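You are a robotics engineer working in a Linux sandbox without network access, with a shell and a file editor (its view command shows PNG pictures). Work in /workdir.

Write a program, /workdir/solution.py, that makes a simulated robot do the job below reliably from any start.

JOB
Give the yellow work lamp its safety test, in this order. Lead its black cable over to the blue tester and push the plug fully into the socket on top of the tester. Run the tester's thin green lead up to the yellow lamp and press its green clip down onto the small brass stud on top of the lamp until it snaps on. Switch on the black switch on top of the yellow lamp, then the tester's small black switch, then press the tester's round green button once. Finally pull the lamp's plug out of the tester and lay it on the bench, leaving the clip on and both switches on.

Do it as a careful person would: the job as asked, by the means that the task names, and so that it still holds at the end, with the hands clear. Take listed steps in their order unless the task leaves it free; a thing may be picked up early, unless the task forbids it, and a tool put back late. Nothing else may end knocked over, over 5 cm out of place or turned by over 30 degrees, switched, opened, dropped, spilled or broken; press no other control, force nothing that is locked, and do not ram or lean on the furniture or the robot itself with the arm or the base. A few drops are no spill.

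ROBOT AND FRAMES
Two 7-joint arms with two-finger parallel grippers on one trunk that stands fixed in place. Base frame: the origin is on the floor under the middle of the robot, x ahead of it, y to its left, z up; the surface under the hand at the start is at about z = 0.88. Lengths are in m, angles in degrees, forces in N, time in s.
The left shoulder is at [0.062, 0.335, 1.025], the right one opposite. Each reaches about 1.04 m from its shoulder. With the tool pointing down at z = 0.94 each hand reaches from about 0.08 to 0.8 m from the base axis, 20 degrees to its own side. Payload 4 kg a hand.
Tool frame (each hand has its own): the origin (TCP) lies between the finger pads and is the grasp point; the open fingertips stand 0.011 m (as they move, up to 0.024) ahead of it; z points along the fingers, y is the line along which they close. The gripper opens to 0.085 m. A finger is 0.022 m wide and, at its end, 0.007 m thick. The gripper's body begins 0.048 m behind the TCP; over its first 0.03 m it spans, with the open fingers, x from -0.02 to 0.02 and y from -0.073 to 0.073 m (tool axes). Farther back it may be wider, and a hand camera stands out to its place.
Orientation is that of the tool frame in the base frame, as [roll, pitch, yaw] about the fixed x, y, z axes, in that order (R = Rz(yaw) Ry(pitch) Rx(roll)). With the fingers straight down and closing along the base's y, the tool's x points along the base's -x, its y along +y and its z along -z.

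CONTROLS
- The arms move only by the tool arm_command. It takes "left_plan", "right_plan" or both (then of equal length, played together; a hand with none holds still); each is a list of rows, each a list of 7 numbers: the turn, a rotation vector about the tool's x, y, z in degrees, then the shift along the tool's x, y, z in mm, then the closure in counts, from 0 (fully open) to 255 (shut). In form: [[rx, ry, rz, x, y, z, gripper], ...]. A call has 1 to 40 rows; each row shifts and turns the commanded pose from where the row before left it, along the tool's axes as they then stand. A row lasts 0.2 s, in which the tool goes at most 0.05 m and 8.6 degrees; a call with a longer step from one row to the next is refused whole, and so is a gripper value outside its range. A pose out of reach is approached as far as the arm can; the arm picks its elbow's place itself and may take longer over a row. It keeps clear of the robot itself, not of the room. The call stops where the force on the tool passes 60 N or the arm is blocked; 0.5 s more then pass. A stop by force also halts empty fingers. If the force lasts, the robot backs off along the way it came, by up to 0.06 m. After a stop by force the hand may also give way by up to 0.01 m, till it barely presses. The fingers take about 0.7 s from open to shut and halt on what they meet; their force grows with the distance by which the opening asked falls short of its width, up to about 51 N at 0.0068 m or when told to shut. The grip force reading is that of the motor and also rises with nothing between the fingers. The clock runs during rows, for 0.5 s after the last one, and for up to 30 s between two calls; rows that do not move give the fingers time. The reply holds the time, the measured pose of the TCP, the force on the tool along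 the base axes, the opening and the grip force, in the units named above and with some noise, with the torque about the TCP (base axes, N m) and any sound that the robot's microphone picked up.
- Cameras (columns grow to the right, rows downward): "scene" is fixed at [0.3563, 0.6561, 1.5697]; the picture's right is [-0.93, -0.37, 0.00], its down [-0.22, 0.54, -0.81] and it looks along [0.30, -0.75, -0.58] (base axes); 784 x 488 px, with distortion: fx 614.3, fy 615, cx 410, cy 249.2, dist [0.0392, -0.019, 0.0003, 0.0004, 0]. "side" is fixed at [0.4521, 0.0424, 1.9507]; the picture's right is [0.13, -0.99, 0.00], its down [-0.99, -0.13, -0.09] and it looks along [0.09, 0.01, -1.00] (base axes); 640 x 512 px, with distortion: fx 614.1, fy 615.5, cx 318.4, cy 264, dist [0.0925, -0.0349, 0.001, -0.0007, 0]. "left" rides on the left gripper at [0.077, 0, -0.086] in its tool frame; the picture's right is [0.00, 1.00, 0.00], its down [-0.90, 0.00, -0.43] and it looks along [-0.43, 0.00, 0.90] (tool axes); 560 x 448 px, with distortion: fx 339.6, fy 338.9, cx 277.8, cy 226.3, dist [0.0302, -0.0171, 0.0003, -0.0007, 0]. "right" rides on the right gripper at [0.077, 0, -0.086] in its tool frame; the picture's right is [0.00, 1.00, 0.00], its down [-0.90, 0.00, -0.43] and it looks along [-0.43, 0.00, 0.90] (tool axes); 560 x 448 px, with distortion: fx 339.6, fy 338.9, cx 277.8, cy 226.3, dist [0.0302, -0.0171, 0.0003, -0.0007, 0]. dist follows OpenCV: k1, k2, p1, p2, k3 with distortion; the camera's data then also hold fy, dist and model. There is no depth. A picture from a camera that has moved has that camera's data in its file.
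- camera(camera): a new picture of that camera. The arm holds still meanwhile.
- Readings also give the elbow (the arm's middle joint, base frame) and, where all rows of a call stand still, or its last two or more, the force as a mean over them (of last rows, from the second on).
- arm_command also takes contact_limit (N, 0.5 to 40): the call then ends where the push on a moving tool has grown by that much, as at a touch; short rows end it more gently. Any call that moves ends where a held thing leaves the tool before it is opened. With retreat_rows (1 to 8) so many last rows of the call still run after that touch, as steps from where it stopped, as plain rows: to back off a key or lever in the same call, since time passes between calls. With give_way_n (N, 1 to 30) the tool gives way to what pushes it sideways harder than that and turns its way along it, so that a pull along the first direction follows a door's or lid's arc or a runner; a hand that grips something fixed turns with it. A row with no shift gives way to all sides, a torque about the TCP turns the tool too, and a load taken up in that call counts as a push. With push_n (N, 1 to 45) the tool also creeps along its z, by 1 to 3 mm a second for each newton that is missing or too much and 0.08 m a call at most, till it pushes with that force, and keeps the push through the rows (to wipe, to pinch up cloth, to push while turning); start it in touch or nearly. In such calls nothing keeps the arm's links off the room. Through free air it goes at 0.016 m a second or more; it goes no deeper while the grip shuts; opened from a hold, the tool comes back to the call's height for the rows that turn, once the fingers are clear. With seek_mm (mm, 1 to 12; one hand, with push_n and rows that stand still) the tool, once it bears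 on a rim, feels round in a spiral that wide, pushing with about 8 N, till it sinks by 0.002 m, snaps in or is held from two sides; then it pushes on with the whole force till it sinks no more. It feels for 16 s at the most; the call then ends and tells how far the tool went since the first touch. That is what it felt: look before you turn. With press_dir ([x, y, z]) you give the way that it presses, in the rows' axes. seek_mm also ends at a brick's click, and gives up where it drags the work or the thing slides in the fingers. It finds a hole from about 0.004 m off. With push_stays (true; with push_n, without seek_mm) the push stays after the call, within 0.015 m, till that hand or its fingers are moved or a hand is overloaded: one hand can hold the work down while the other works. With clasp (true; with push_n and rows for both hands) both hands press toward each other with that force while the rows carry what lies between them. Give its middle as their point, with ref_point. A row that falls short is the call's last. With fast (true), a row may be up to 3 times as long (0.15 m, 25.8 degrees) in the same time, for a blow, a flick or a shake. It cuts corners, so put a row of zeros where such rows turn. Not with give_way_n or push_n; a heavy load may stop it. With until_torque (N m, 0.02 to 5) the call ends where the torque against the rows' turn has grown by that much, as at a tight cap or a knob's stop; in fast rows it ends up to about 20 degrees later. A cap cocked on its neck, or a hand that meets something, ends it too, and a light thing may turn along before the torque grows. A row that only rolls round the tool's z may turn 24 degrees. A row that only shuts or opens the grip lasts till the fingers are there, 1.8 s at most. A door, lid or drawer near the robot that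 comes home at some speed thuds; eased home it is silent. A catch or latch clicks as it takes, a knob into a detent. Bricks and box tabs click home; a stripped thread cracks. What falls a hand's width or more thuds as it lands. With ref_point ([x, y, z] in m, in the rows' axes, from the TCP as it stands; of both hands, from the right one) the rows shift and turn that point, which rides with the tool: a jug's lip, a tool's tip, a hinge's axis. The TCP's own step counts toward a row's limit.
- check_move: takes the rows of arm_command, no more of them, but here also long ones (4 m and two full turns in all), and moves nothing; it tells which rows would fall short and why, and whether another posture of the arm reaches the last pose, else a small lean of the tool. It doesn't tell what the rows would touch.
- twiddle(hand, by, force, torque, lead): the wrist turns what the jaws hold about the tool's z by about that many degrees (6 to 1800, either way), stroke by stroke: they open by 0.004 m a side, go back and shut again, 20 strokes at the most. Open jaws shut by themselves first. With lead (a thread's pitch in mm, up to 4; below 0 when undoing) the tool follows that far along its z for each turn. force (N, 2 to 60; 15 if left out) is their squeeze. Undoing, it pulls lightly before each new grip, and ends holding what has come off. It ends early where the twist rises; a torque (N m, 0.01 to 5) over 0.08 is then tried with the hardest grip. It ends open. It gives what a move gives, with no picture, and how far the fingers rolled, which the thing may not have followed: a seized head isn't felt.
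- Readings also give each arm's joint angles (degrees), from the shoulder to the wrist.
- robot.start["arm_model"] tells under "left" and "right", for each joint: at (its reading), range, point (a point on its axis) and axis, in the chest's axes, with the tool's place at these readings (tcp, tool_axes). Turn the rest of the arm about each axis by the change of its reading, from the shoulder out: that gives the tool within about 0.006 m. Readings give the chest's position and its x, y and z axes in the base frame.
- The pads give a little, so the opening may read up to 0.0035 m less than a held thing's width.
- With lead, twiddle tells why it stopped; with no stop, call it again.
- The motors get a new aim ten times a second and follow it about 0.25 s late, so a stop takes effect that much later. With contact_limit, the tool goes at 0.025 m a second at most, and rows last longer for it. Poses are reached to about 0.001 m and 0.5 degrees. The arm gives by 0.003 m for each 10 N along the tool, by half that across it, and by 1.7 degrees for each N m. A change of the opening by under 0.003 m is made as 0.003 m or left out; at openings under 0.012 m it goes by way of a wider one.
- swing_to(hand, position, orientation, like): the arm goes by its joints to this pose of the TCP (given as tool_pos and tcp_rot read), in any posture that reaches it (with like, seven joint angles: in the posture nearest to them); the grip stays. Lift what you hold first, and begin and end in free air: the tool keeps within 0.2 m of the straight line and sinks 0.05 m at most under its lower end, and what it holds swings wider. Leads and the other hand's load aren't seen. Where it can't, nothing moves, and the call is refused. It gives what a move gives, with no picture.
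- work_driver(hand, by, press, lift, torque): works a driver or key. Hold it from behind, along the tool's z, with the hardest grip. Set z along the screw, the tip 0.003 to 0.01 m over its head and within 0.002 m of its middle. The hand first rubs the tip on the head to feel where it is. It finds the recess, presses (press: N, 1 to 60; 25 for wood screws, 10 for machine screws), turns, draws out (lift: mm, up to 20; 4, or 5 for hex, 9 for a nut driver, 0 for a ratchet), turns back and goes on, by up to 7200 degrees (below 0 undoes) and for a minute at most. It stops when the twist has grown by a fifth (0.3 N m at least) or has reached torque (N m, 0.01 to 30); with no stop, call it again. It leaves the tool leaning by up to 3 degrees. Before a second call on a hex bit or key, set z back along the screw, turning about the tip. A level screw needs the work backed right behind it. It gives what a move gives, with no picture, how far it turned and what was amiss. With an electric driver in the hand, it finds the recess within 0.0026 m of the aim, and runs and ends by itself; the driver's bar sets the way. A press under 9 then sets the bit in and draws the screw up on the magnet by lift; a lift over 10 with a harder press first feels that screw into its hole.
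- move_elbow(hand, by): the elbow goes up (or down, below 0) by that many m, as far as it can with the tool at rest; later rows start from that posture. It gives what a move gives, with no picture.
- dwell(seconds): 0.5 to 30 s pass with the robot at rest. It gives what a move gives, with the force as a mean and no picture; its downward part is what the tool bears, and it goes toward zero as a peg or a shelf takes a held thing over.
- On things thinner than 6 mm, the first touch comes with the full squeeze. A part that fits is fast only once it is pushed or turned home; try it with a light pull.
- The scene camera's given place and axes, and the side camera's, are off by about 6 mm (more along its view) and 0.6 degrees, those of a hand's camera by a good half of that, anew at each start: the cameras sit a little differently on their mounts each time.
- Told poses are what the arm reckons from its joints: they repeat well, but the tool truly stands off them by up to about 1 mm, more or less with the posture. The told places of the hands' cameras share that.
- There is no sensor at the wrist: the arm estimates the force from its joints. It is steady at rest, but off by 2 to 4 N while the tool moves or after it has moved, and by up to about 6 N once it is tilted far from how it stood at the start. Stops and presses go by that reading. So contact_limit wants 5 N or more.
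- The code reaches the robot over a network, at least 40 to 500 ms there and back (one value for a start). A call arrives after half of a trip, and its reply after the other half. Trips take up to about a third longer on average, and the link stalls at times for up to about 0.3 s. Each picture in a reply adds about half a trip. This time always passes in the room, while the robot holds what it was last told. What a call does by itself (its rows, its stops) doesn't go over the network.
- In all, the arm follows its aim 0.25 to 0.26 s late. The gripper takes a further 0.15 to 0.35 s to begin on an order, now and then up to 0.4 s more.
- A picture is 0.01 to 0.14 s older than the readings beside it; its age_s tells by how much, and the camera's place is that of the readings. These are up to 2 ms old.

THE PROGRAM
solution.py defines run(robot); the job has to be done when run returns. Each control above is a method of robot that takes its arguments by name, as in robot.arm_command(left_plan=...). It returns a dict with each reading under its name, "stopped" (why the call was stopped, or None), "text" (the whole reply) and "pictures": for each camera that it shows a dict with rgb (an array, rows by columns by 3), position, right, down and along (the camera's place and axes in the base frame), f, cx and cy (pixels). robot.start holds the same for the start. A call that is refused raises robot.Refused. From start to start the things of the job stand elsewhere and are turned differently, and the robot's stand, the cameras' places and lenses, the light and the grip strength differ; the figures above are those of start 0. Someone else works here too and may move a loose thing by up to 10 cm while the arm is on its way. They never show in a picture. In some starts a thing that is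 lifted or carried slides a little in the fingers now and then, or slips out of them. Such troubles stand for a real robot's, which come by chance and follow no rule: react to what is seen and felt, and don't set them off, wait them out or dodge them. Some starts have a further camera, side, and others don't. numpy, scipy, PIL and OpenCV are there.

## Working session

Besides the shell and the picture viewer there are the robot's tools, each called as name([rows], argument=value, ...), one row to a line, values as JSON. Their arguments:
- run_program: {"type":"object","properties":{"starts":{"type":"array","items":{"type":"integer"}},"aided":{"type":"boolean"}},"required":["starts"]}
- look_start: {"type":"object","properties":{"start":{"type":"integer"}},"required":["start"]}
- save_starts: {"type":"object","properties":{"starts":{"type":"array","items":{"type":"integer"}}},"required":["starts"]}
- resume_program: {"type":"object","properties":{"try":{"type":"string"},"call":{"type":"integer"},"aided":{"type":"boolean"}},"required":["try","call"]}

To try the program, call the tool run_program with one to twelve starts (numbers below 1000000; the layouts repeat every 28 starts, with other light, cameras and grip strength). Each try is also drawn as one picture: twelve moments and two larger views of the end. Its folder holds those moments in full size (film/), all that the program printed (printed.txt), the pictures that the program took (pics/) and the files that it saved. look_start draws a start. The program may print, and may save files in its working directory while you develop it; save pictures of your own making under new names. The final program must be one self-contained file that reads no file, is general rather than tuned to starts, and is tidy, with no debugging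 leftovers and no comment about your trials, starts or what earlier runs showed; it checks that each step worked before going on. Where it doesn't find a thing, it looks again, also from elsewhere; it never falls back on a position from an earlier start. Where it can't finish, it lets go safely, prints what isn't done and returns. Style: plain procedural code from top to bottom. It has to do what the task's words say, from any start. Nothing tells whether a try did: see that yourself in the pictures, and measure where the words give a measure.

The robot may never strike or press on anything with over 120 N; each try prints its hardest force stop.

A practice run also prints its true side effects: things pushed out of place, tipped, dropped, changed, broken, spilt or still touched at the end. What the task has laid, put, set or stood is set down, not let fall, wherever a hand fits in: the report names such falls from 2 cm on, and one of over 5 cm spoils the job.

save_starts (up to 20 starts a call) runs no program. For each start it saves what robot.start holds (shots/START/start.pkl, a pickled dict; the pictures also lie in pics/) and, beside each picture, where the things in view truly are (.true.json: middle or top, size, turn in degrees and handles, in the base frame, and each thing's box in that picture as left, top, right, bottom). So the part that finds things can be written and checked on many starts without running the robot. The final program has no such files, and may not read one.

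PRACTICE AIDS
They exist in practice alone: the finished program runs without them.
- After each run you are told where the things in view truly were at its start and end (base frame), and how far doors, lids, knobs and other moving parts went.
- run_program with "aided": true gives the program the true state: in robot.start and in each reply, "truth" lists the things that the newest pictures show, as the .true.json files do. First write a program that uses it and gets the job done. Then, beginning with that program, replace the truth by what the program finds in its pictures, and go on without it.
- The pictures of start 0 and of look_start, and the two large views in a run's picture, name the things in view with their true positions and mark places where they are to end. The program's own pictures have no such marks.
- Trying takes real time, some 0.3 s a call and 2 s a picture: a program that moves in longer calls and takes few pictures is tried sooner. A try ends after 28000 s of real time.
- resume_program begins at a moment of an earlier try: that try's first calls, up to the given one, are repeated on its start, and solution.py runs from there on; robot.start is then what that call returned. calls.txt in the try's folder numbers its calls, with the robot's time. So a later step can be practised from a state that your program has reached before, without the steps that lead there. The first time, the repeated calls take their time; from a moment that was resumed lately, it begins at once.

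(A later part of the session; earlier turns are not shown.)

```bash
cd /workdir; cat dev/parts/70_carry*
```

```text
# ---------------------------------------------------------------- picking up and carrying

# The openings that the jaws read on the plug's sides, ends and neck, across and along the clip, and on its lead.
SIDES, ENDS, NECK, BARREL, LENGTH, LEAD = 0.0363, 0.0402, 0.0102, 0.0217, 0.0345, 0.003

# Grips that are only good for moving a thing to a better place on the bench.
MAKESHIFT = (NECK, LENGTH, LEAD)

# How much wider than a thing the jaws open.
SPARE = 0.022

# Balls that cover a thing, in its own frame.
BULK = {"plug": np.array([[0, 0, -0.004, 0.028]]), "clip": np.array([[0, 0, -0.004, 0.013], [0, 0, 0.006, 0.013]])}


def grip_pose(middle, around, lean, depth, width):
    """A tool pose from above a thing, closing along its y turned by around; the fingertips pass middle by depth."""
    rotation = turn(UP, around) @ turn((0, 1, 0), -lean) @ np.diag([1.0, -1.0, -1.0])
    return backed(frame(rotation, middle), tip_reach(width) - depth)


def depth_for(lean, room=0.0112):
    """How far leaning fingertips may pass a thing's middle and still keep off what is this far under it."""
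    return (room - 0.011 * abs(math.sin(math.radians(lean)))) / math.cos(math.radians(lean))


def last_pose(name):
    """How a thing lies, or how it lay before it was picked up."""
    return known[name] if name in known else known["taken from"]


def grips_on_lying_clip():
    """Grips that close level, across the clip and along it; beside the black cable they are shallow, to miss it."""
    clip, across, along = last_pose("clip"), [], []
    beside_cable = (np.linalg.norm(known["cable"] - clip[:3, 3], axis=1) < 0.025).any()
    upward, rooms = bearing(clip[2, :3]), (0.0035,) if beside_cable else (0.0085, 0.0065)
    lying = frame(turn(UP, upward) @ turn((0, 1, 0), 90))
    for side, room, slant in itertools.product((-1, 1), rooms, range(-30, 51, 10)):
        around, depth, shallow = upward + 90 + 90 * side, depth_for(slant, room), (0.0085 - room) / 0.002
        middle = (0, 0, min(0.006, 0.008 - slant / 1e4))
        across.append((grip_pose(middle, around, side * (90 - slant), depth, BARREL), shallow + (side < 0)))
        along.append((lying @ grip_pose((0, 0, 0), 90 * side, slant, depth, LENGTH), 6 + shallow + (slant / 30) ** 2))
    return {BARREL: across, LENGTH: along}


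def grips_on_lead():
    """Grips on the clip's lead, with the fingertips down to what the clip rests on."""
    clip, lead, grips = last_pose("clip"), known["lead"], []
    for index, back, lean in itertools.product((3, 4, 5), (0, 180), range(-30, 31, 10)):
        spot = (*lead[index, :2], clip[2, 3] - resting_height(clip))
        pose = grip_pose(spot, bearing(lead[index + 1] - lead[index - 1]) + back, lean, depth_for(lean, -0.0005), LEAD)
        grips.append((inverse(clip) @ pose, 2 * (index + 1) + (lean / 20) ** 2))
    return grips


def resting_height(clip):
    """How high the middle of the clip is over what it stands or lies on."""
    return 0.017 if clip[2, 2] > 0.5 else 0.011


def grips_for(name):
    """For each width that a thing may be held by: tool poses in its own frame, each with a cost."""
    leans = range(-70, 71, 10)
    if name == "clip" and last_pose(name)[2, 2] < 0.5:
        return {**grips_on_lying_clip(), LEAD: grips_on_lead()}
    if name == "clip":
        return {BARREL: [(grip_pose((0, 0, 0.006), around, lean, depth_for(lean), BARREL), ((lean - 15) / 50) ** 2)
                         for around in range(0, 360, 20) for lean in leans], LEAD: grips_on_lead()}
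    grips = {SIDES: [(grip_pose((0, along, 0), around, lean, depth_for(lean), SIDES),
                      ((lean - 15) / 50) ** 2 + 150 * abs(along))
                     for along in (0, -0.011, 0.009) for around in (90, 270) for lean in leans],
             ENDS: [(grip_pose((0, 0, 0), around, side * lean, -0.0075, ENDS), 4 + (lean / 60) ** 2)
                    for around in (0, 180) for side in (-1, 1) for lean in range(40, 141, 10)]}
    if not plug_in_socket():
        necks = [frame(turn((0, 1, 0), roll), (0, -0.035, 0.001)) for roll in range(0, 360, 15)]
        grips[NECK] = [(neck @ grip_pose((0, 0, 0), around, side * lean, 0.006, NECK), 6 + (lean / 40) ** 2)
                       for neck in necks for around, side in ((90, 1), (270, -1)) for lean in (0, 20, 40)]
    return grips


def load_of(name, hold):
    return np.c_[placed(hold, BULK[name][:, :3]), BULK[name][:, 3]]


def cost_of_working(hand, name, poses, width):
    """A cost for gripping or letting go at these tool poses; off the bench, that goes with a hard push or pull."""
    at_work, drawn_back = (awkwardness(hand, tools, width, None, (name, "other arm"))
                           for tools in (shifted(poses, 0.002 * UP), backed(poses, 0.055)))
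    return 0.7 * at_work + 0.5 * drawn_back + effort(hand, poses) * (poses[:, 2, 3] > BENCH_Z + 0.1)


def cost_of_placing(hand, name, goals, grips, width):
    """A cost for each of the goals, which are poses of the thing with their own costs, and each of the grips."""
    places = np.array([goal @ grips for goal, _ in goals])
    costs = cost_of_working(hand, name, places.reshape(-1, 4, 4), width + SPARE / 2).reshape(len(goals), -1)
    return costs + [[cost] for _, cost in goals]


def turned_from(start, goals):
    """The goals, dearer by the turn from start, which twists the thing's cable."""
    return [(goal, cost + (turn_between(goal, start) / 120) ** 2) for goal, cost in goals]


def wrist_heading(hand, poses):
    """How tool poses are turned about the upright, counted the way round that the wrist's range allows."""
    arm = bearing(backed(poses, WRIST_TO_TCP)[..., :3, 3] - shoulder(hand))
    heading = np.degrees(np.arctan2(poses[..., 1, 0] + poses[..., 0, 1], poses[..., 0, 0] - poses[..., 1, 1]))
    return arm + wrapped(heading - arm)


def sweeps_round_lamp(start, goal):
    """The ways round the lamp from start to goal, as angles; first the one that winds the cable less round it."""
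    lamp = known["lamp"]
    back, first, last = (bearing(way) for way in (lamp[:3, 1], (start - lamp)[:3, 3], (goal - lamp)[:3, 3]))
    wound, short = wrapped(first - back), wrapped(last - first)
    if abs(short) < 110:
        return [short]
    return sorted((short, short - math.copysign(360, short)), key=lambda way: abs(wound + way) + abs(way))


def cost_of_coiling(hand, name, goals, grips):
    """For each of the goals and grips, a cost for a coil of cable round the plug, which tends to get under it."""
    if name != "plug":
        return 0.0
    start, ends = last_pose(name), np.array([goal for goal, _ in goals])
    spins = wrist_heading(hand, ends[:, None] @ grips) - wrist_heading(hand, start @ grips)
    windings = known["winding"] + np.array([sweeps_round_lamp(start, end)[:1] for end in ends]) - spins
    return (np.maximum(np.abs(windings) - 130, 0) / 37) ** 2 + (np.maximum(np.abs(spins) - 180, 0) / 60) ** 2


def cable_in_jaws(pose, width):
    """A cost for the cable that the fingers would meet on their way to this pose, and more if it runs across them."""
    x, y, z = placed(inverse(pose), known["cable"]).T
    near = (np.abs(x) < 0.025) & (np.abs(y) < width / 2 + 0.009) & (z > -0.1) & (z < 0.026)
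    if near.sum() < 5:
        return 0.0
    course = np.linalg.eigh(np.cov(x[near], y[near]))[1][:, -1]
    return math.sqrt(np.clip((0.016 - np.abs(x[near])) / 0.008, 0, 1).sum()) * (0.3 + course[0] ** 2)


def cost_of_picking(hand, name, poses, width):
    """A cost for gripping a thing at these tool poses; the socket takes a pull that needs the wrist near the body."""
    costs = cost_of_working(hand, name, poses, width + SPARE)
    for index in np.flatnonzero(np.isfinite(costs)):
        costs[index] += cable_in_jaws(poses[index], width + SPARE)
    for tried_hand, tried in known["tried"]:
        alike = (distance_between(poses, tried) < 0.02) * np.clip(1.5 - turn_between(poses, tried) / 22, 0, 2)
        costs += alike * (2.5 if tried_hand == hand else 0.5)
    if name == "plug" and plug_in_socket():
        wrists = backed(poses, WRIST_TO_TCP)[:, :2, 3]
        costs += ((np.linalg.norm(wrists - shoulder(hand)[:2], axis=1) - 0.44) / 0.04) ** 2
    return costs


def plan_carry(name, goals):
    """Ways to take a thing to one of the goals or else to a better place on the bench, the best first.

    Each is a hand, the tool's pose in the thing's frame and the width held.
    """
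    plans, on_bench = [], [(goal, cost + (20 if name == "plug" else 35)) for goal, cost in bench_goals(name, goals)]
    for hand, (width, choices) in itertools.product(HANDS, grips_for(name).items()):
        grips = np.array([grip for grip, _ in choices])
        costs = cost_of_picking(hand, name, known[name] @ grips, width) + [cost for _, cost in choices]
        usable, onward = np.argsort(costs)[:np.isfinite(costs).sum()], np.full(len(grips), np.inf)
        for ends, some in (([] if width in MAKESHIFT else goals, usable[:150]), (on_bench, usable[:16])):
            if ends and len(some):
                placing = cost_of_placing(hand, name, turned_from(known[name], ends), grips[some], width)
                placing += cost_of_coiling(hand, name, ends, grips[some])
                onward[some] = np.minimum(onward[some], placing.min(axis=0))
        plans += [(cost, hand, grip, width) for cost, grip in zip(costs + onward, grips) if np.isfinite(cost)]
    return [plan[1:] for plan in sorted(plans, key=lambda plan: plan[0])]


def best_goal(hand, name, goals):
    """The goal that suits the way in which the hand holds the thing, or None."""
    grip = inverse(known["hold"])[None]
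    costs = cost_of_placing(hand, name, turned_from(held_pose(hand), goals), grip, known["grip width"])
    costs += cost_of_coiling(hand, name, goals, grip)
    return goals[np.argmin(costs)][0] if np.isfinite(costs.min()) else None


def cost_of_going_on(name, poses, goals):
    """For each of these poses on the bench, a cost for the best way to take the thing from there to a goal."""
    best = np.full(len(poses), 80.0)
    for hand, (width, choices) in itertools.product(HANDS, grips_for(name).items()):
        if width not in MAKESHIFT:
            grips = np.array([grip for grip, _ in choices])
            costs = cost_of_placing(hand, name, goals, grips, width).min(axis=0) + [cost for _, cost in choices]
            for index in np.argsort(costs)[:min(14, np.isfinite(costs).sum())]:
                best = np.minimum(best, costs[index] + cost_of_working(hand, name, poses @ grips[index], width + SPARE))
    return best


def bench_goals(name, onward):
    """Poses on free parts of the bench round the tester, each with a cost that includes the way to any onward goals.

    The plug stands on its pins or lies on its side, best between tester and wall. The clip stands or lies as it did,
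    on the robot's side, where its lead does not cross the black cable.
    """
    if name == "plug":
        stances = [(turn((0, 1, 0), roll), PLUG_HALF[0], 0 if onward else 8) for roll in (-90, 90)]
        stances.append((np.eye(3), 0.031, 0))
        spots = [(x, y, 8 * math.hypot(x - 0.16, y - 0.15) + 25 * max(0, -x))
                 for x in (-0.16, -0.05, 0.04, 0.15, 0.2) for y in (0.11, 0.17, 0.23, 0.29)]
    else:
        stances = [(last_pose(name)[:3, :3], resting_height(last_pose(name)), 0)]
        spots = [(x, y, 15 * math.hypot(x + 0.13, y - 0.3))
                 for x in (-0.17, -0.13, -0.08) for y in (0.1, 0.18, 0.27, 0.32, 0.38)]
    poses, costs = [], []
    for (x, y, spot_cost), (stance, height, cost) in itertools.product(spots, stances):
        spot = placed(known["tester"], (x, y, height))
        room = room_at(spot, obstacles(("bench", name)))
        cost += spot_cost + 20 * max(0, 0.08 - room)
        for yaw in range(0, 360, 45) if room > 0.045 else ():
            poses.append(frame(turn(UP, yaw) @ stance, spot))
            costs.append(cost + (name == "plug") * (wrapped(yaw - 135) / 120) ** 2)
    if onward and poses:
        costs = costs + 0.4 * cost_of_going_on(name, np.array(poses), onward)
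    return list(zip(poses, costs))


def holds(hand):
    """Whether the jaws are shut on the thing last gripped."""
    return known["holder"] == hand and opening(hand) > 0.6 * known["grip width"]


def let_go(hand, width):
    """Opens the fingers and draws them back."""
    known["holder"] = None
    set_fingers(hand, width)
    forget_strain(hand)
    move(hand, backed(aim(hand), 0.02), shifted(backed(aim(hand), 0.045), 0.015 * UP), pace=0.015)


def spread_cable(hand, name, pose, width):
    """Opens shut fingers just short of the thing, which pushes strands of cable out of their way to this pose."""
    tips = np.array([(x, y, tip_reach(0)) for x in np.linspace(-0.011, 0.011, 7) for y in (-0.007, 0.007)])
    stops = [backed(pose, back) for back in np.arange(0.055, 0.0, -0.001)]
    free = list(itertools.takewhile(lambda stop: room_at(placed(stop, tips), boxes_of(name)).min() > 0.001, stops))
    if free:
        move(hand, free[-1], pace=0.005, contact_limit=6)
    set_fingers(hand, width + SPARE)


def close_on(hand, name, grip, width):
    """From just above the thing, places it once more and grips it; tells whether it is held well enough.

    With the cable caught too, the grip is not firm; that will do to move a plug out of a place where grips failed.
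    """
    view, in_socket = take_picture(hand), name == "plug" and plug_in_socket()
    if width != LEAD and not (in_socket and socket_is_filled([view])):
        pose, share = fit([view], SHAPES[name], known[name], (0.002, 0.002, 0.001, 1, 1, 2), (14, 8, 5, 3, 2))
        if share < 0.3:
            return False
        sunk = BENCH_Z + resting_height(pose) - pose[2, 3] if name == "clip" else 0.0
        known[name] = shifted(pose, max(sunk, 0.0) * UP)
    pose, way = known[name] @ grip, [backed(known[name] @ grip, 0.035)]
    if opening(hand) < width:
        spread_cable(hand, name, pose, width)
        way = []
    if not move(hand, *way, pose, pace=0.005, contact_limit=12) or off_aim(hand):
        let_go(hand, width + SPARE)
        return False
    set_fingers(hand, 0)
    excess = opening(hand) - width
    fits = abs(excess) < (0.0017 if name == "plug" else 0.0021)
    may_be_loose = width == NECK or name == "plug" and not in_socket and known["tried"]
    if not (fits or may_be_loose and -0.004 < excess < 0.012):
        let_go(hand, width + SPARE)
        return False
    firm = fits and width not in MAKESHIFT
    known.update({"holder": hand, "hold": inverse(grip), "held": name, "firm": firm, "grip width": opening(hand)})
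    known["taken from"] = known.pop(name)
    return True


def take_hold(name, goals):
    """Grips the plug or the clip, fit for one of the goals or else for the bench; gives the hand, or None."""
    in_socket = name == "plug" and plug_in_socket()
    for hand, grip, width in plan_carry(name, goals)[:4]:
        pose = known[name] @ grip
        comes_shut = width not in (NECK, LEAD) and (in_socket or cable_in_jaws(pose, width + SPARE) > 0)
        want_fingers(hand, 0 if comes_shut else width + SPARE)
        if distance_between(aim(other_hand(hand)), pose) < 0.35:
            park(other_hand(hand))
        arrived = travel(hand, backed(pose, 0.055))
        if arrived and in_socket:
            swing_elbow_in(hand)
        if arrived and close_on(hand, name, grip, width):
            return hand
        known["tried"].append((hand, pose))
        if arrived:
            break
    return None


def lift(hand):
    """Lifts what was just gripped back the way the fingers came; tells whether it came along."""
    out = shifted(backed(aim(hand), 0.03), 0.004 * UP)
    return move(hand, out, shifted(out, 0.02 * UP), pace=0.012) and holds(hand)


def check_hold(hand, name, views):
    """Measures how the thing sits in the fingers, from views of this very moment; tells whether it has stayed put.

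    It can only slide along the pads.
    """
    colour, parts, floor = SHAPES[name]
    shape, tool = (colour, [placed(known["hold"], part) for part in parts], floor), measured(hand)
    pose, share = fit(views, shape, tool, (0.001, 0.0003, 0.001, 0.3, 1.5, 0.3), (10, 6, 3, 2))
    slid, slid_share = fit(views, shape, tool, (0.004, 0.0005, 0.004, 0.5, 4, 0.5), (30, 20, 12, 6, 3, 2))
    has_slid = slid_share > share + 0.15
    if max(share, slid_share) > 0.3:
        known["hold"] = inverse(tool) @ (slid if has_slid else pose) @ known["hold"]
    return share > 0.3 and not has_slid


def check_hold_from_aside(hand, name):
    """Measures how the thing sits in the fingers with the help of the other hand's camera."""
    closing = measured(hand)[:3, 1]
    side = look_at(other_hand(hand), held_pose(hand)[:3, 3], 0.24, lambda ways: 4 * (1 - np.abs(ways @ closing)))
    check_hold(hand, name, [view for view in (take_picture(hand), side) if view])


def held_pose(hand):
    return measured(hand) @ known["hold"]


def carry(hand, name, goal):
    """Takes the held thing to a pose, keeping it low; tells whether it is there and still held."""
    def height(route):
        return 3 * max(0, route[:, 2, 3].max() - max(route[-1, 2, 3], aim(hand)[2, 3]))

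    tool, load = goal @ inverse(known["hold"]), load_of(name, known["hold"])
    return travel(hand, tool, load, pace=0.025, extra_cost=height) and holds(hand)


def carry_over(hand, name, goals):
    """Takes the held thing just over the best of the goals that there is a way to; gives that goal, or None."""
    for _ in range(4):
        goal = best_goal(hand, name, goals) if goals and holds(hand) else None
        if goal is None or carry(hand, name, shifted(goal, 0.02 * UP)):
            return goal
        goals = [(pose, cost) for pose, cost in goals
                 if distance_between(pose, goal) > 0.01 or turn_between(pose, goal) > 50]
    return None


def lead_round_lamp(hand, goal):
    """Where the lamp is in the way, takes the plug low past it."""
    lamp, here = known["lamp"], held_pose(hand)
    start, sweeps = bearing((here - lamp)[:3, 3]), sweeps_round_lamp(here, goal)
    for sweep in sweeps if len(sweeps) > 1 else ():
        halfway = np.array([frame(pose[:3, :3], lamp[:3, 3] + reach * level(start + sweep / 2) + rise * UP)
                            for pose in between(here, goal, (0, 0.25, 0.5, 0.75, 1))
                            for reach in (0.11, 0.14, 0.17) for rise in (0.09, 0.13)])
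        tools = halfway @ inverse(known["hold"])
        costs = awkwardness(hand, tools, opening(hand), load_of("plug", known["hold"]))
        costs += 5 * halfway[:, 2, 3] + turn_between(halfway, here) / 200
        if np.isfinite(costs.min()) and carry(hand, "plug", halfway[np.argmin(costs)]) or not holds(hand):
            return


def lay_down(hand, name, onward=()):
    """Sets the held thing down on the bench, handy for any onward goals, or failing that right below, and lets go."""
    if holds(hand):
        carry_over(hand, name, bench_goals(name, onward))
    if holds(hand):
        move(hand, shifted(aim(hand), (BENCH_Z + 0.005 - held_pose(hand)[2, 3]) * UP), pace=0.003, contact_limit=6)
    if holds(hand):
        known[name] = held_pose(hand)
    let_go(hand, known["grip width"] + SPARE)
    travel(hand, shifted(backed(aim(hand), 0.03), 0.03 * UP), pace=0.02)


def put_away(hand, name, goals):
    """After a try that failed: lays down what is still held, handy for the next try, and looks over the bench anew."""
    lay_down(hand, name, goals)
    survey()
```

```bash
cd /workdir; cat dev/parts/80_steps* dev/parts/99_run*
```

```text
# ---------------------------------------------------------------- the steps of the test

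def push_plug_home(hand):
    """Pushes the held plug down into the socket, feeling for the holes if its pins stand on the face."""
    listen()
    move(hand, shifted(aim(hand), -(above_home(held_pose(hand)) + 0.002) * UP), pace=0.002, contact_limit=8)
    if above_home(held_pose(hand)) > 0.0135:
        press(hand, 15, seek_mm=6)
    press(hand, 25)
    if above_home(held_pose(hand)) > 0.0135 and not heard("snap"):
        return False
    press_till_snap(hand, (45,))
    known["plug"] = held_pose(hand)
    let_go(hand, known["grip width"] + 0.016)
    return True


def bring_in_low(hand, goal):
    """Brings the plug low over the socket from the lamp's side, so that the socket wipes the cable from under it."""
    side, load = known["tester"][:3, 1], load_of("plug", known["hold"])
    for aside, above in ((0.11, 0.012), (0.09, 0.025), (0.06, 0.035)):
        beside = shifted(goal, aside * side + above * UP)
        if awkwardness(hand, (beside @ inverse(known["hold"]))[None], opening(hand), load)[0] < 20:
            break
    if carry(hand, "plug", beside):
        check_hold(hand, "plug", [take_picture(hand)])
        way = [shifted(goal, away * side + 0.026 * UP) @ inverse(known["hold"]) for away in (0.7 * aside, 0)]
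        clear = np.isfinite(trace(hand, [way], opening(hand), load_of("plug", known["hold"]))[0])
        if clear and move(hand, *way, pace=0.01, contact_limit=15):
            return holds(hand)
    return holds(hand) and carry(hand, "plug", shifted(goal, 0.042 * UP))


def insert_plug(hand):
    """Takes the held plug to the socket, lines it up with the help of the other hand's camera and pushes it in."""
    goal = best_goal(hand, "plug", socket_goals()) if known["firm"] else None
    if lift(hand):
        lead_round_lamp(hand, socket_goals()[0][0])
    if goal is None or not holds(hand) or not bring_in_low(hand, goal):
        return False
    for aside in (0.0, 0.0, 0.004, -0.004):
        check_hold_from_aside(hand, "plug")
        above = shifted(goal, 0.024 * UP + aside * np.cross(measured(hand)[:3, 1], UP))
        settle_at(hand, above @ inverse(known["hold"]))
        if not holds(hand):
            return False
        if push_plug_home(hand):
            return True
        move(hand, shifted(aim(hand), 0.03 * UP), pace=0.01)
    return False


def look_at_plug():
    """Checks on the plug in the socket with both hands' cameras, from where they are, or else looks for it."""
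    views = [take_picture(hand) for hand in HANDS]
    measure_winding(views)
    if heard("snap") and socket_is_filled(views):
        return True
    pose, share = fit(views, SHAPES["plug"], known["plug"], (0.003, 0.003, 0.006, 4, 4, 4), (16, 10, 6, 3, 2))
    if share < 0.3:
        return socket_is_filled(views) or find_loose("plug")
    known["plug"] = pose
    return True


def hover_over(top, leave_out):
    """Brings shut fingertips over a point; gives the hand and the pose in which they touch it."""
    poses = np.array([backed(tool_pose(top, heading, tilt), tip_reach(0))
                      for heading in range(-90, 91, 15) for tilt in (0, 10, 20)])
    choices = []
    for hand in HANDS:
        costs = awkwardness(hand, poses, 0.0, None, leave_out + ("other arm",))
        costs += distance_between(poses, aim(hand)) + turn_between(poses, aim(hand)) / 200
        costs += angle_between(poses[:, :3, 2], -UP) / 20 + (angle_between(poses[:, :3, 0], (1, 0, 0)) / 90) ** 2
        choices += [(cost, hand, pose) for cost, pose in zip(costs, poses) if np.isfinite(cost)]
    for _, hand, pose in sorted(choices, key=lambda choice: choice[0])[:4]:
        park(other_hand(hand))
        want_fingers(hand, 0)
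        if travel(hand, shifted(pose, 0.05 * UP)):
            return hand, pose
    return None, None


def press_on_plug():
    """Presses a plug that stands in the socket down with the fingertips."""
    hand, touch = hover_over(placed(known["plug"], PLUG_HALF * UP), ("plug", "socket"))
    if hand:
        move(hand, shifted(touch, 0.01 * UP), pace=0.015)
        move(hand, shifted(touch, -0.02 * UP), pace=0.003, contact_limit=10)
        press_till_snap(hand, (25, 45))
        move(hand, shifted(aim(hand), 0.07 * UP), pace=0.02)


def stand_plug_in_socket():
    for _ in range(12):
        if not find_loose("plug"):
            return False
        if plug_in_socket():
            return True
        hand = take_hold("plug", socket_goals())
        if hand and not insert_plug(hand):
            put_away(hand, "plug", socket_goals())
        elif hand and look_at_plug() and plug_in_socket():
            return True
    return False


def plug_in():
    """The plug is home once it snaps in. Where hard presses bring no snap, it is taken out for a new try."""
    for tries_left in (2, 1, 0):
        if not stand_plug_in_socket():
            return False
        for _ in range(2):
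            if plug_in_socket() and not heard("snap"):
                press_on_plug()
                look_at_plug()
        if plug_in_socket() and (heard("snap") or not tries_left and above_home(known["plug"]) < 0.001):
            known["plug"] = seated(known["plug"])
            return True
        if plug_in_socket() and tries_left:
            unplug(socket_goals())
    return False


def stud_goals():
    """The clip's poses on the stud; its lead had better leave toward the tester and clear of the switch."""
    home = placed(known["lamp"], CLIP_HOME)
    to_tester, to_switch = bearing(placed(known["tester"], LEAD_START) - home), bearing(-known["lamp"][:3, 0])
    leads = np.arange(0, 360, 20)
    costs = (wrapped(leads - to_tester) / 100) ** 2 + 2 * (np.abs(wrapped(leads - to_switch)) < 50)
    return [(frame(turn(UP, lead + 90), home), cost) for lead, cost in zip(leads, costs)]


def snap_clip(hand):
    """Takes the held clip to the stud and presses till it snaps."""
    for again in (False, True):
        suits = holds(hand) and known["firm"] and best_goal(hand, "clip", stud_goals()) is not None
        view = suits and check_lamp(hand, load_of("clip", known["hold"]))
        goal = carry_over(hand, "clip", stud_goals()) if view else None
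        if goal is None:
            return False
        if again or known["taken from"][2, 2] < 0.5 or not check_hold(hand, "clip", [take_picture(hand)]):
            check_hold_from_aside(hand, "clip")
        settle_at(hand, shifted(goal, 0.008 * UP) @ inverse(known["hold"]))
        listen()
        move(hand, shifted(aim(hand), -0.02 * UP), pace=0.002, contact_limit=6)
        touches = holds(hand) and abs(held_pose(hand)[2, 3] - goal[2, 3]) < 0.011
        if touches and not press_till_snap(hand, (18, 30)):
            press(hand, 20, seek_mm=4)
            press_till_snap(hand, (45,))
        if heard("snap"):
            known["clip"] = goal
            let_go(hand, BARREL + 0.016)
            return True
        move(hand, shifted(aim(hand), 0.03 * UP), pace=0.01)
        park(other_hand(hand))
    return False


def clip_is_on(view):
    pose, share = fit([view], SHAPES["clip"], known["clip"], (0.002, 0.002, 0.002, 2, 2, 20), (12, 8, 5, 3, 2))
    return share > 0.3 and distance_between(pose, known["clip"]) < 0.008


def clip_on():
    hand = nearer_hand(known["lamp"][:3, 3])
    park(other_hand(hand))
    check_lamp(hand)
    for _ in range(8):
        if not find_loose("clip"):
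            return False
        if heard("snap") and np.linalg.norm(known["clip"][:3, 3] - placed(known["lamp"], CLIP_HOME)) < 0.006:
            known["clip is on"] = True
            return True
        hand = take_hold("clip", stud_goals())
        if hand is None:
            continue
        gripped_at = aim(hand)
        if not (lift(hand) and snap_clip(hand)):
            known["tried"].append((hand, gripped_at))
            put_away(hand, "clip", stud_goals())
        elif clip_is_on(take_picture(hand)):
            known["clip is on"] = True
            return True
    return False


def pivot_of(name):
    """The frame at a switch's pivot: the lever turns about x, and toward y for on."""
    if name == "lamp":
        return known["lamp"] @ frame(position=LAMP_PIVOT)
    return known["tester"] @ frame(turn(UP, -90), TESTER_PIVOT)


def switch_strokes(name):
    """Ways to grip a lever and turn it over that keep off the case under it, as tool poses, and a cost for each."""
    corners = [(x, y, tip_reach(0.02), 0.0015) for x in (-0.011, 0.011) for y in (-0.019, 0.019)]
    balls, case = np.vstack([corners, hand_balls(0.022)]), boxes_of(CASES[name])
    strokes, costs = [], []
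    ways = itertools.product(range(0, 360, 15), range(-90, 91, 6), (-15, -5), (0, -0.005, 0.005))
    for around, lean, end, aside in ways:
        leans = pivot_of(name) @ np.array([frame(turn((1, 0, 0), angle)) for angle in np.linspace(30, end, 4)])
        grip = grip_pose((0, 0, 0), around, lean, 0.007, 0.01) @ frame(position=(aside, 0, 0))
        cost = abs(math.sin(math.radians(2 * around))) / 2 + (end + 15) / 5 + 200 * abs(aside)
        for height in np.arange(0.012, 0.0211, 0.001):
            stroke = leans @ shifted(grip, height * UP)
            stroke = np.array([backed(stroke[0], 0.035), *stroke, backed(stroke[-1], 0.02)])
            centres = balls[:, :3] @ stroke[:, :3, :3].transpose(0, 2, 1) + stroke[:, None, :3, 3]
            if (room_at(centres, case) > balls[:, 3]).all():
                strokes.append(stroke)
                costs.append(cost + 100 * height)
                break
    return inverse(pivot_of(name)) @ np.array(strokes), np.array(costs)


def turn_lever(hand, name, stroke):
    """Grips the lever and turns it about its pivot, which neither pushes nor tips what it sits on."""
    want_fingers(hand, 0.022)
    if not travel(hand, pivot_of(name) @ stroke[0]):
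        return False
    if name == "lamp":
        pose, share = fit([take_picture(hand)], SHAPES["lamp"], known["lamp"], (0.002, 0.002, 0.0002, 0.1, 0.1, 1))
        if share < 0.3:
            return False
        place_lamp(pose, [])
    poses = pivot_of(name) @ stroke
    if not np.isfinite(trace(hand, [poses[1:]], 0.022, None, (f"{name} switch", CASES[name]))[0]):
        return False
    listen()
    if move(hand, poses[1], pace=0.005, contact_limit=8):
        set_fingers(hand, 0)
        if 0.005 < opening(hand) < 0.02:
            move(hand, *poses[2:5], pace=0.015)
        set_fingers(hand, 0.022)
    forget_strain(hand)
    move(hand, backed(aim(hand), 0.02), pace=0.015)
    return switch_is_on(take_picture(hand), pivot_of(name)) or heard("click")


def switch_on(name):
    strokes, stroke_costs = switch_strokes(name)
    tried = {hand: np.zeros(len(strokes)) for hand in HANDS}
    for attempt in range(5):
        if attempt and name == "lamp":
            view = check_lamp(nearer_hand(known["lamp"][:3, 3]))
            if view and switch_is_on(view, pivot_of(name)):
                return True
        poses = pivot_of(name) @ strokes
        costs = {}
        for hand in HANDS:
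            cost = awkwardness(hand, poses.reshape(-1, 4, 4), 0.022, None, (f"{name} switch", CASES[name], "other arm"))
            costs[hand] = cost.reshape(len(poses), -1).mean(axis=1) + stroke_costs + tried[hand]
            costs[hand] += distance_between(poses[:, 0], aim(hand)) + turn_between(poses[:, 0], aim(hand)) / 200
        hand = min(HANDS, key=lambda hand: costs[hand].min())
        best = np.argmin(costs[hand])
        if not np.isfinite(costs[hand][best]):
            return False
        park(other_hand(hand))
        if turn_lever(hand, name, strokes[best]):
            return True
        tried[hand] += 2 * (turn_between(strokes[:, 1], strokes[best, 1]) < 25)
    return False


def display(hand):
    """What the tester's display shows, as a unit vector of grey values."""
    view, steps = take_picture(hand), np.linspace(-1, 1, 60)
    points = placed(known["tester"], DISPLAY + grid(0.016 * steps, 0.045 * steps, 0.0))
    grey = sample(cv2.GaussianBlur(view["rgb"][..., 1], (0, 0), 1.5), project(view, points)).ravel()
    return unit(grey - grey.mean())


def run_test():
    """Presses the button once and waits till the display changes again, at the test's end."""
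    hand, touch = hover_over(placed(known["tester"], BUTTON), ("button", "tester"))
    if hand is None:
        return False
    ready = display(hand)
    for limit in (12, 25, 40):
        listen()
        move(hand, shifted(touch, 0.01 * UP), pace=0.015)
        move(hand, shifted(touch, -0.02 * UP), pace=0.003, contact_limit=limit)
        move(hand, shifted(touch, 0.05 * UP), pace=0.02)
        running = display(hand)
        if heard("click") or running @ ready < 0.8:
            for _ in range(6):
                call("dwell", seconds=2)
                if display(hand) @ running < 0.8:
                    break
            return True
    return False


def pull_plug(hand):
    """Pulls the gripped plug straight up; tells whether it came out and is still held."""
    start = aim(hand)
    if move(hand, shifted(start, 0.024 * UP), pace=0.003):
        move(hand, shifted(start, 0.055 * UP), pace=0.008)
    forget_strain(hand)
    return holds(hand) and above_home(held_pose(hand)) > 0.03


def plug_on_bench():
    return known["plug"][2, 3] < BENCH_Z + 0.037


def unplug(onward=()):
    """Takes the plug out of the socket and to the bench, handy for any onward goals, and sees that it stays there."""
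    known["cable"] = np.zeros((0, 3))
    for _ in range(6):
        in_socket = plug_in_socket()
        hand = take_hold("plug", [])
        if hand and (pull_plug(hand) if in_socket else lift(hand)):
            check_hold(hand, "plug", [take_picture(hand)])
            lay_down(hand, "plug", onward)
        elif hand:
            known["tried"].append((hand, aim(hand)))
            known["plug"] = held_pose(hand) if holds(hand) else known["taken from"]
            let_go(hand, known["grip width"] + SPARE)
        if not find_loose("plug"):
            return False
        if plug_on_bench():
            return True
    return False


def get_ready():
    for hand in HANDS:
        if measured(hand)[2, 3] < 1.2:
            move(hand, shifted(measured(hand), 0.07 * UP))
        swing_to_rest(hand)
    for shift in (0.0, 0.05, -0.05):
        survey(shift)
        if "lamp" in known and find_tester():
            for place in places_for("clip", known["survey"], 1):
                known["clip"] = frame(position=place)
            return True
    return False


def still_set():
    """Whether the clip and both switches have stayed on."""
    hand = nearer_hand(placed(known["tester"], TESTER_PIVOT))
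    park(other_hand(hand))
    tester = look_at(hand, placed(known["tester"], TESTER_PIVOT), 0.24, from_above, unseen=("tester switch",))
    hand = nearer_hand(known["lamp"][:3, 3])
    park(other_hand(hand))
    lamp = check_lamp(hand)
    if not (tester and lamp):
        return False
    return clip_is_on(lamp) and switch_is_on(lamp, pivot_of("lamp")) and switch_is_on(tester, pivot_of("tester"))


def clear_away():
    """Lays down whatever is still held and takes both hands out of the way."""
    for hand in HANDS:
        if holds(hand):
            lay_down(hand, known["held"])
    for hand in HANDS:
        park(hand)


def run(robot):
    start = robot.start
    known.clear()
    known.update({"robot": robot, "reading": start, "model": start["arm_model"],
                  "chest": np.array(start["chest position"]), "random": np.random.default_rng(0),
                  "fixed cameras": [camera for camera in start["pictures"] if camera not in HANDS],
                  "closure": dict.fromkeys(HANDS, 0), "holder": None, "mount error": {}, "gain": {},
                  "sounds": [], "tried": [], "clip is on": False})
    known["aim"] = {hand: measured(hand) for hand in HANDS}
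    steps = [("find the tester and the lamp", get_ready),
             ("plug the lamp into the tester", plug_in),
             ("snap the clip onto the stud", clip_on),
             ("switch the lamp on", lambda: switch_on("lamp")),
             ("switch the tester on", lambda: switch_on("tester")),
             ("press the test button", run_test),
             ("unplug the lamp and lay the plug on the bench", unplug),
             ("see that the clip and both switches are still on", still_set)]
    try:
        while steps and steps[0][1]():
            print("Done:", steps.pop(0)[0])
    except (robot.Refused, ArithmeticError, LookupError, ValueError, cv2.error) as trouble:
        print("Giving up:", repr(trouble))
    for words, _ in steps:
        print("Not done:", words)
    clear_away()
```

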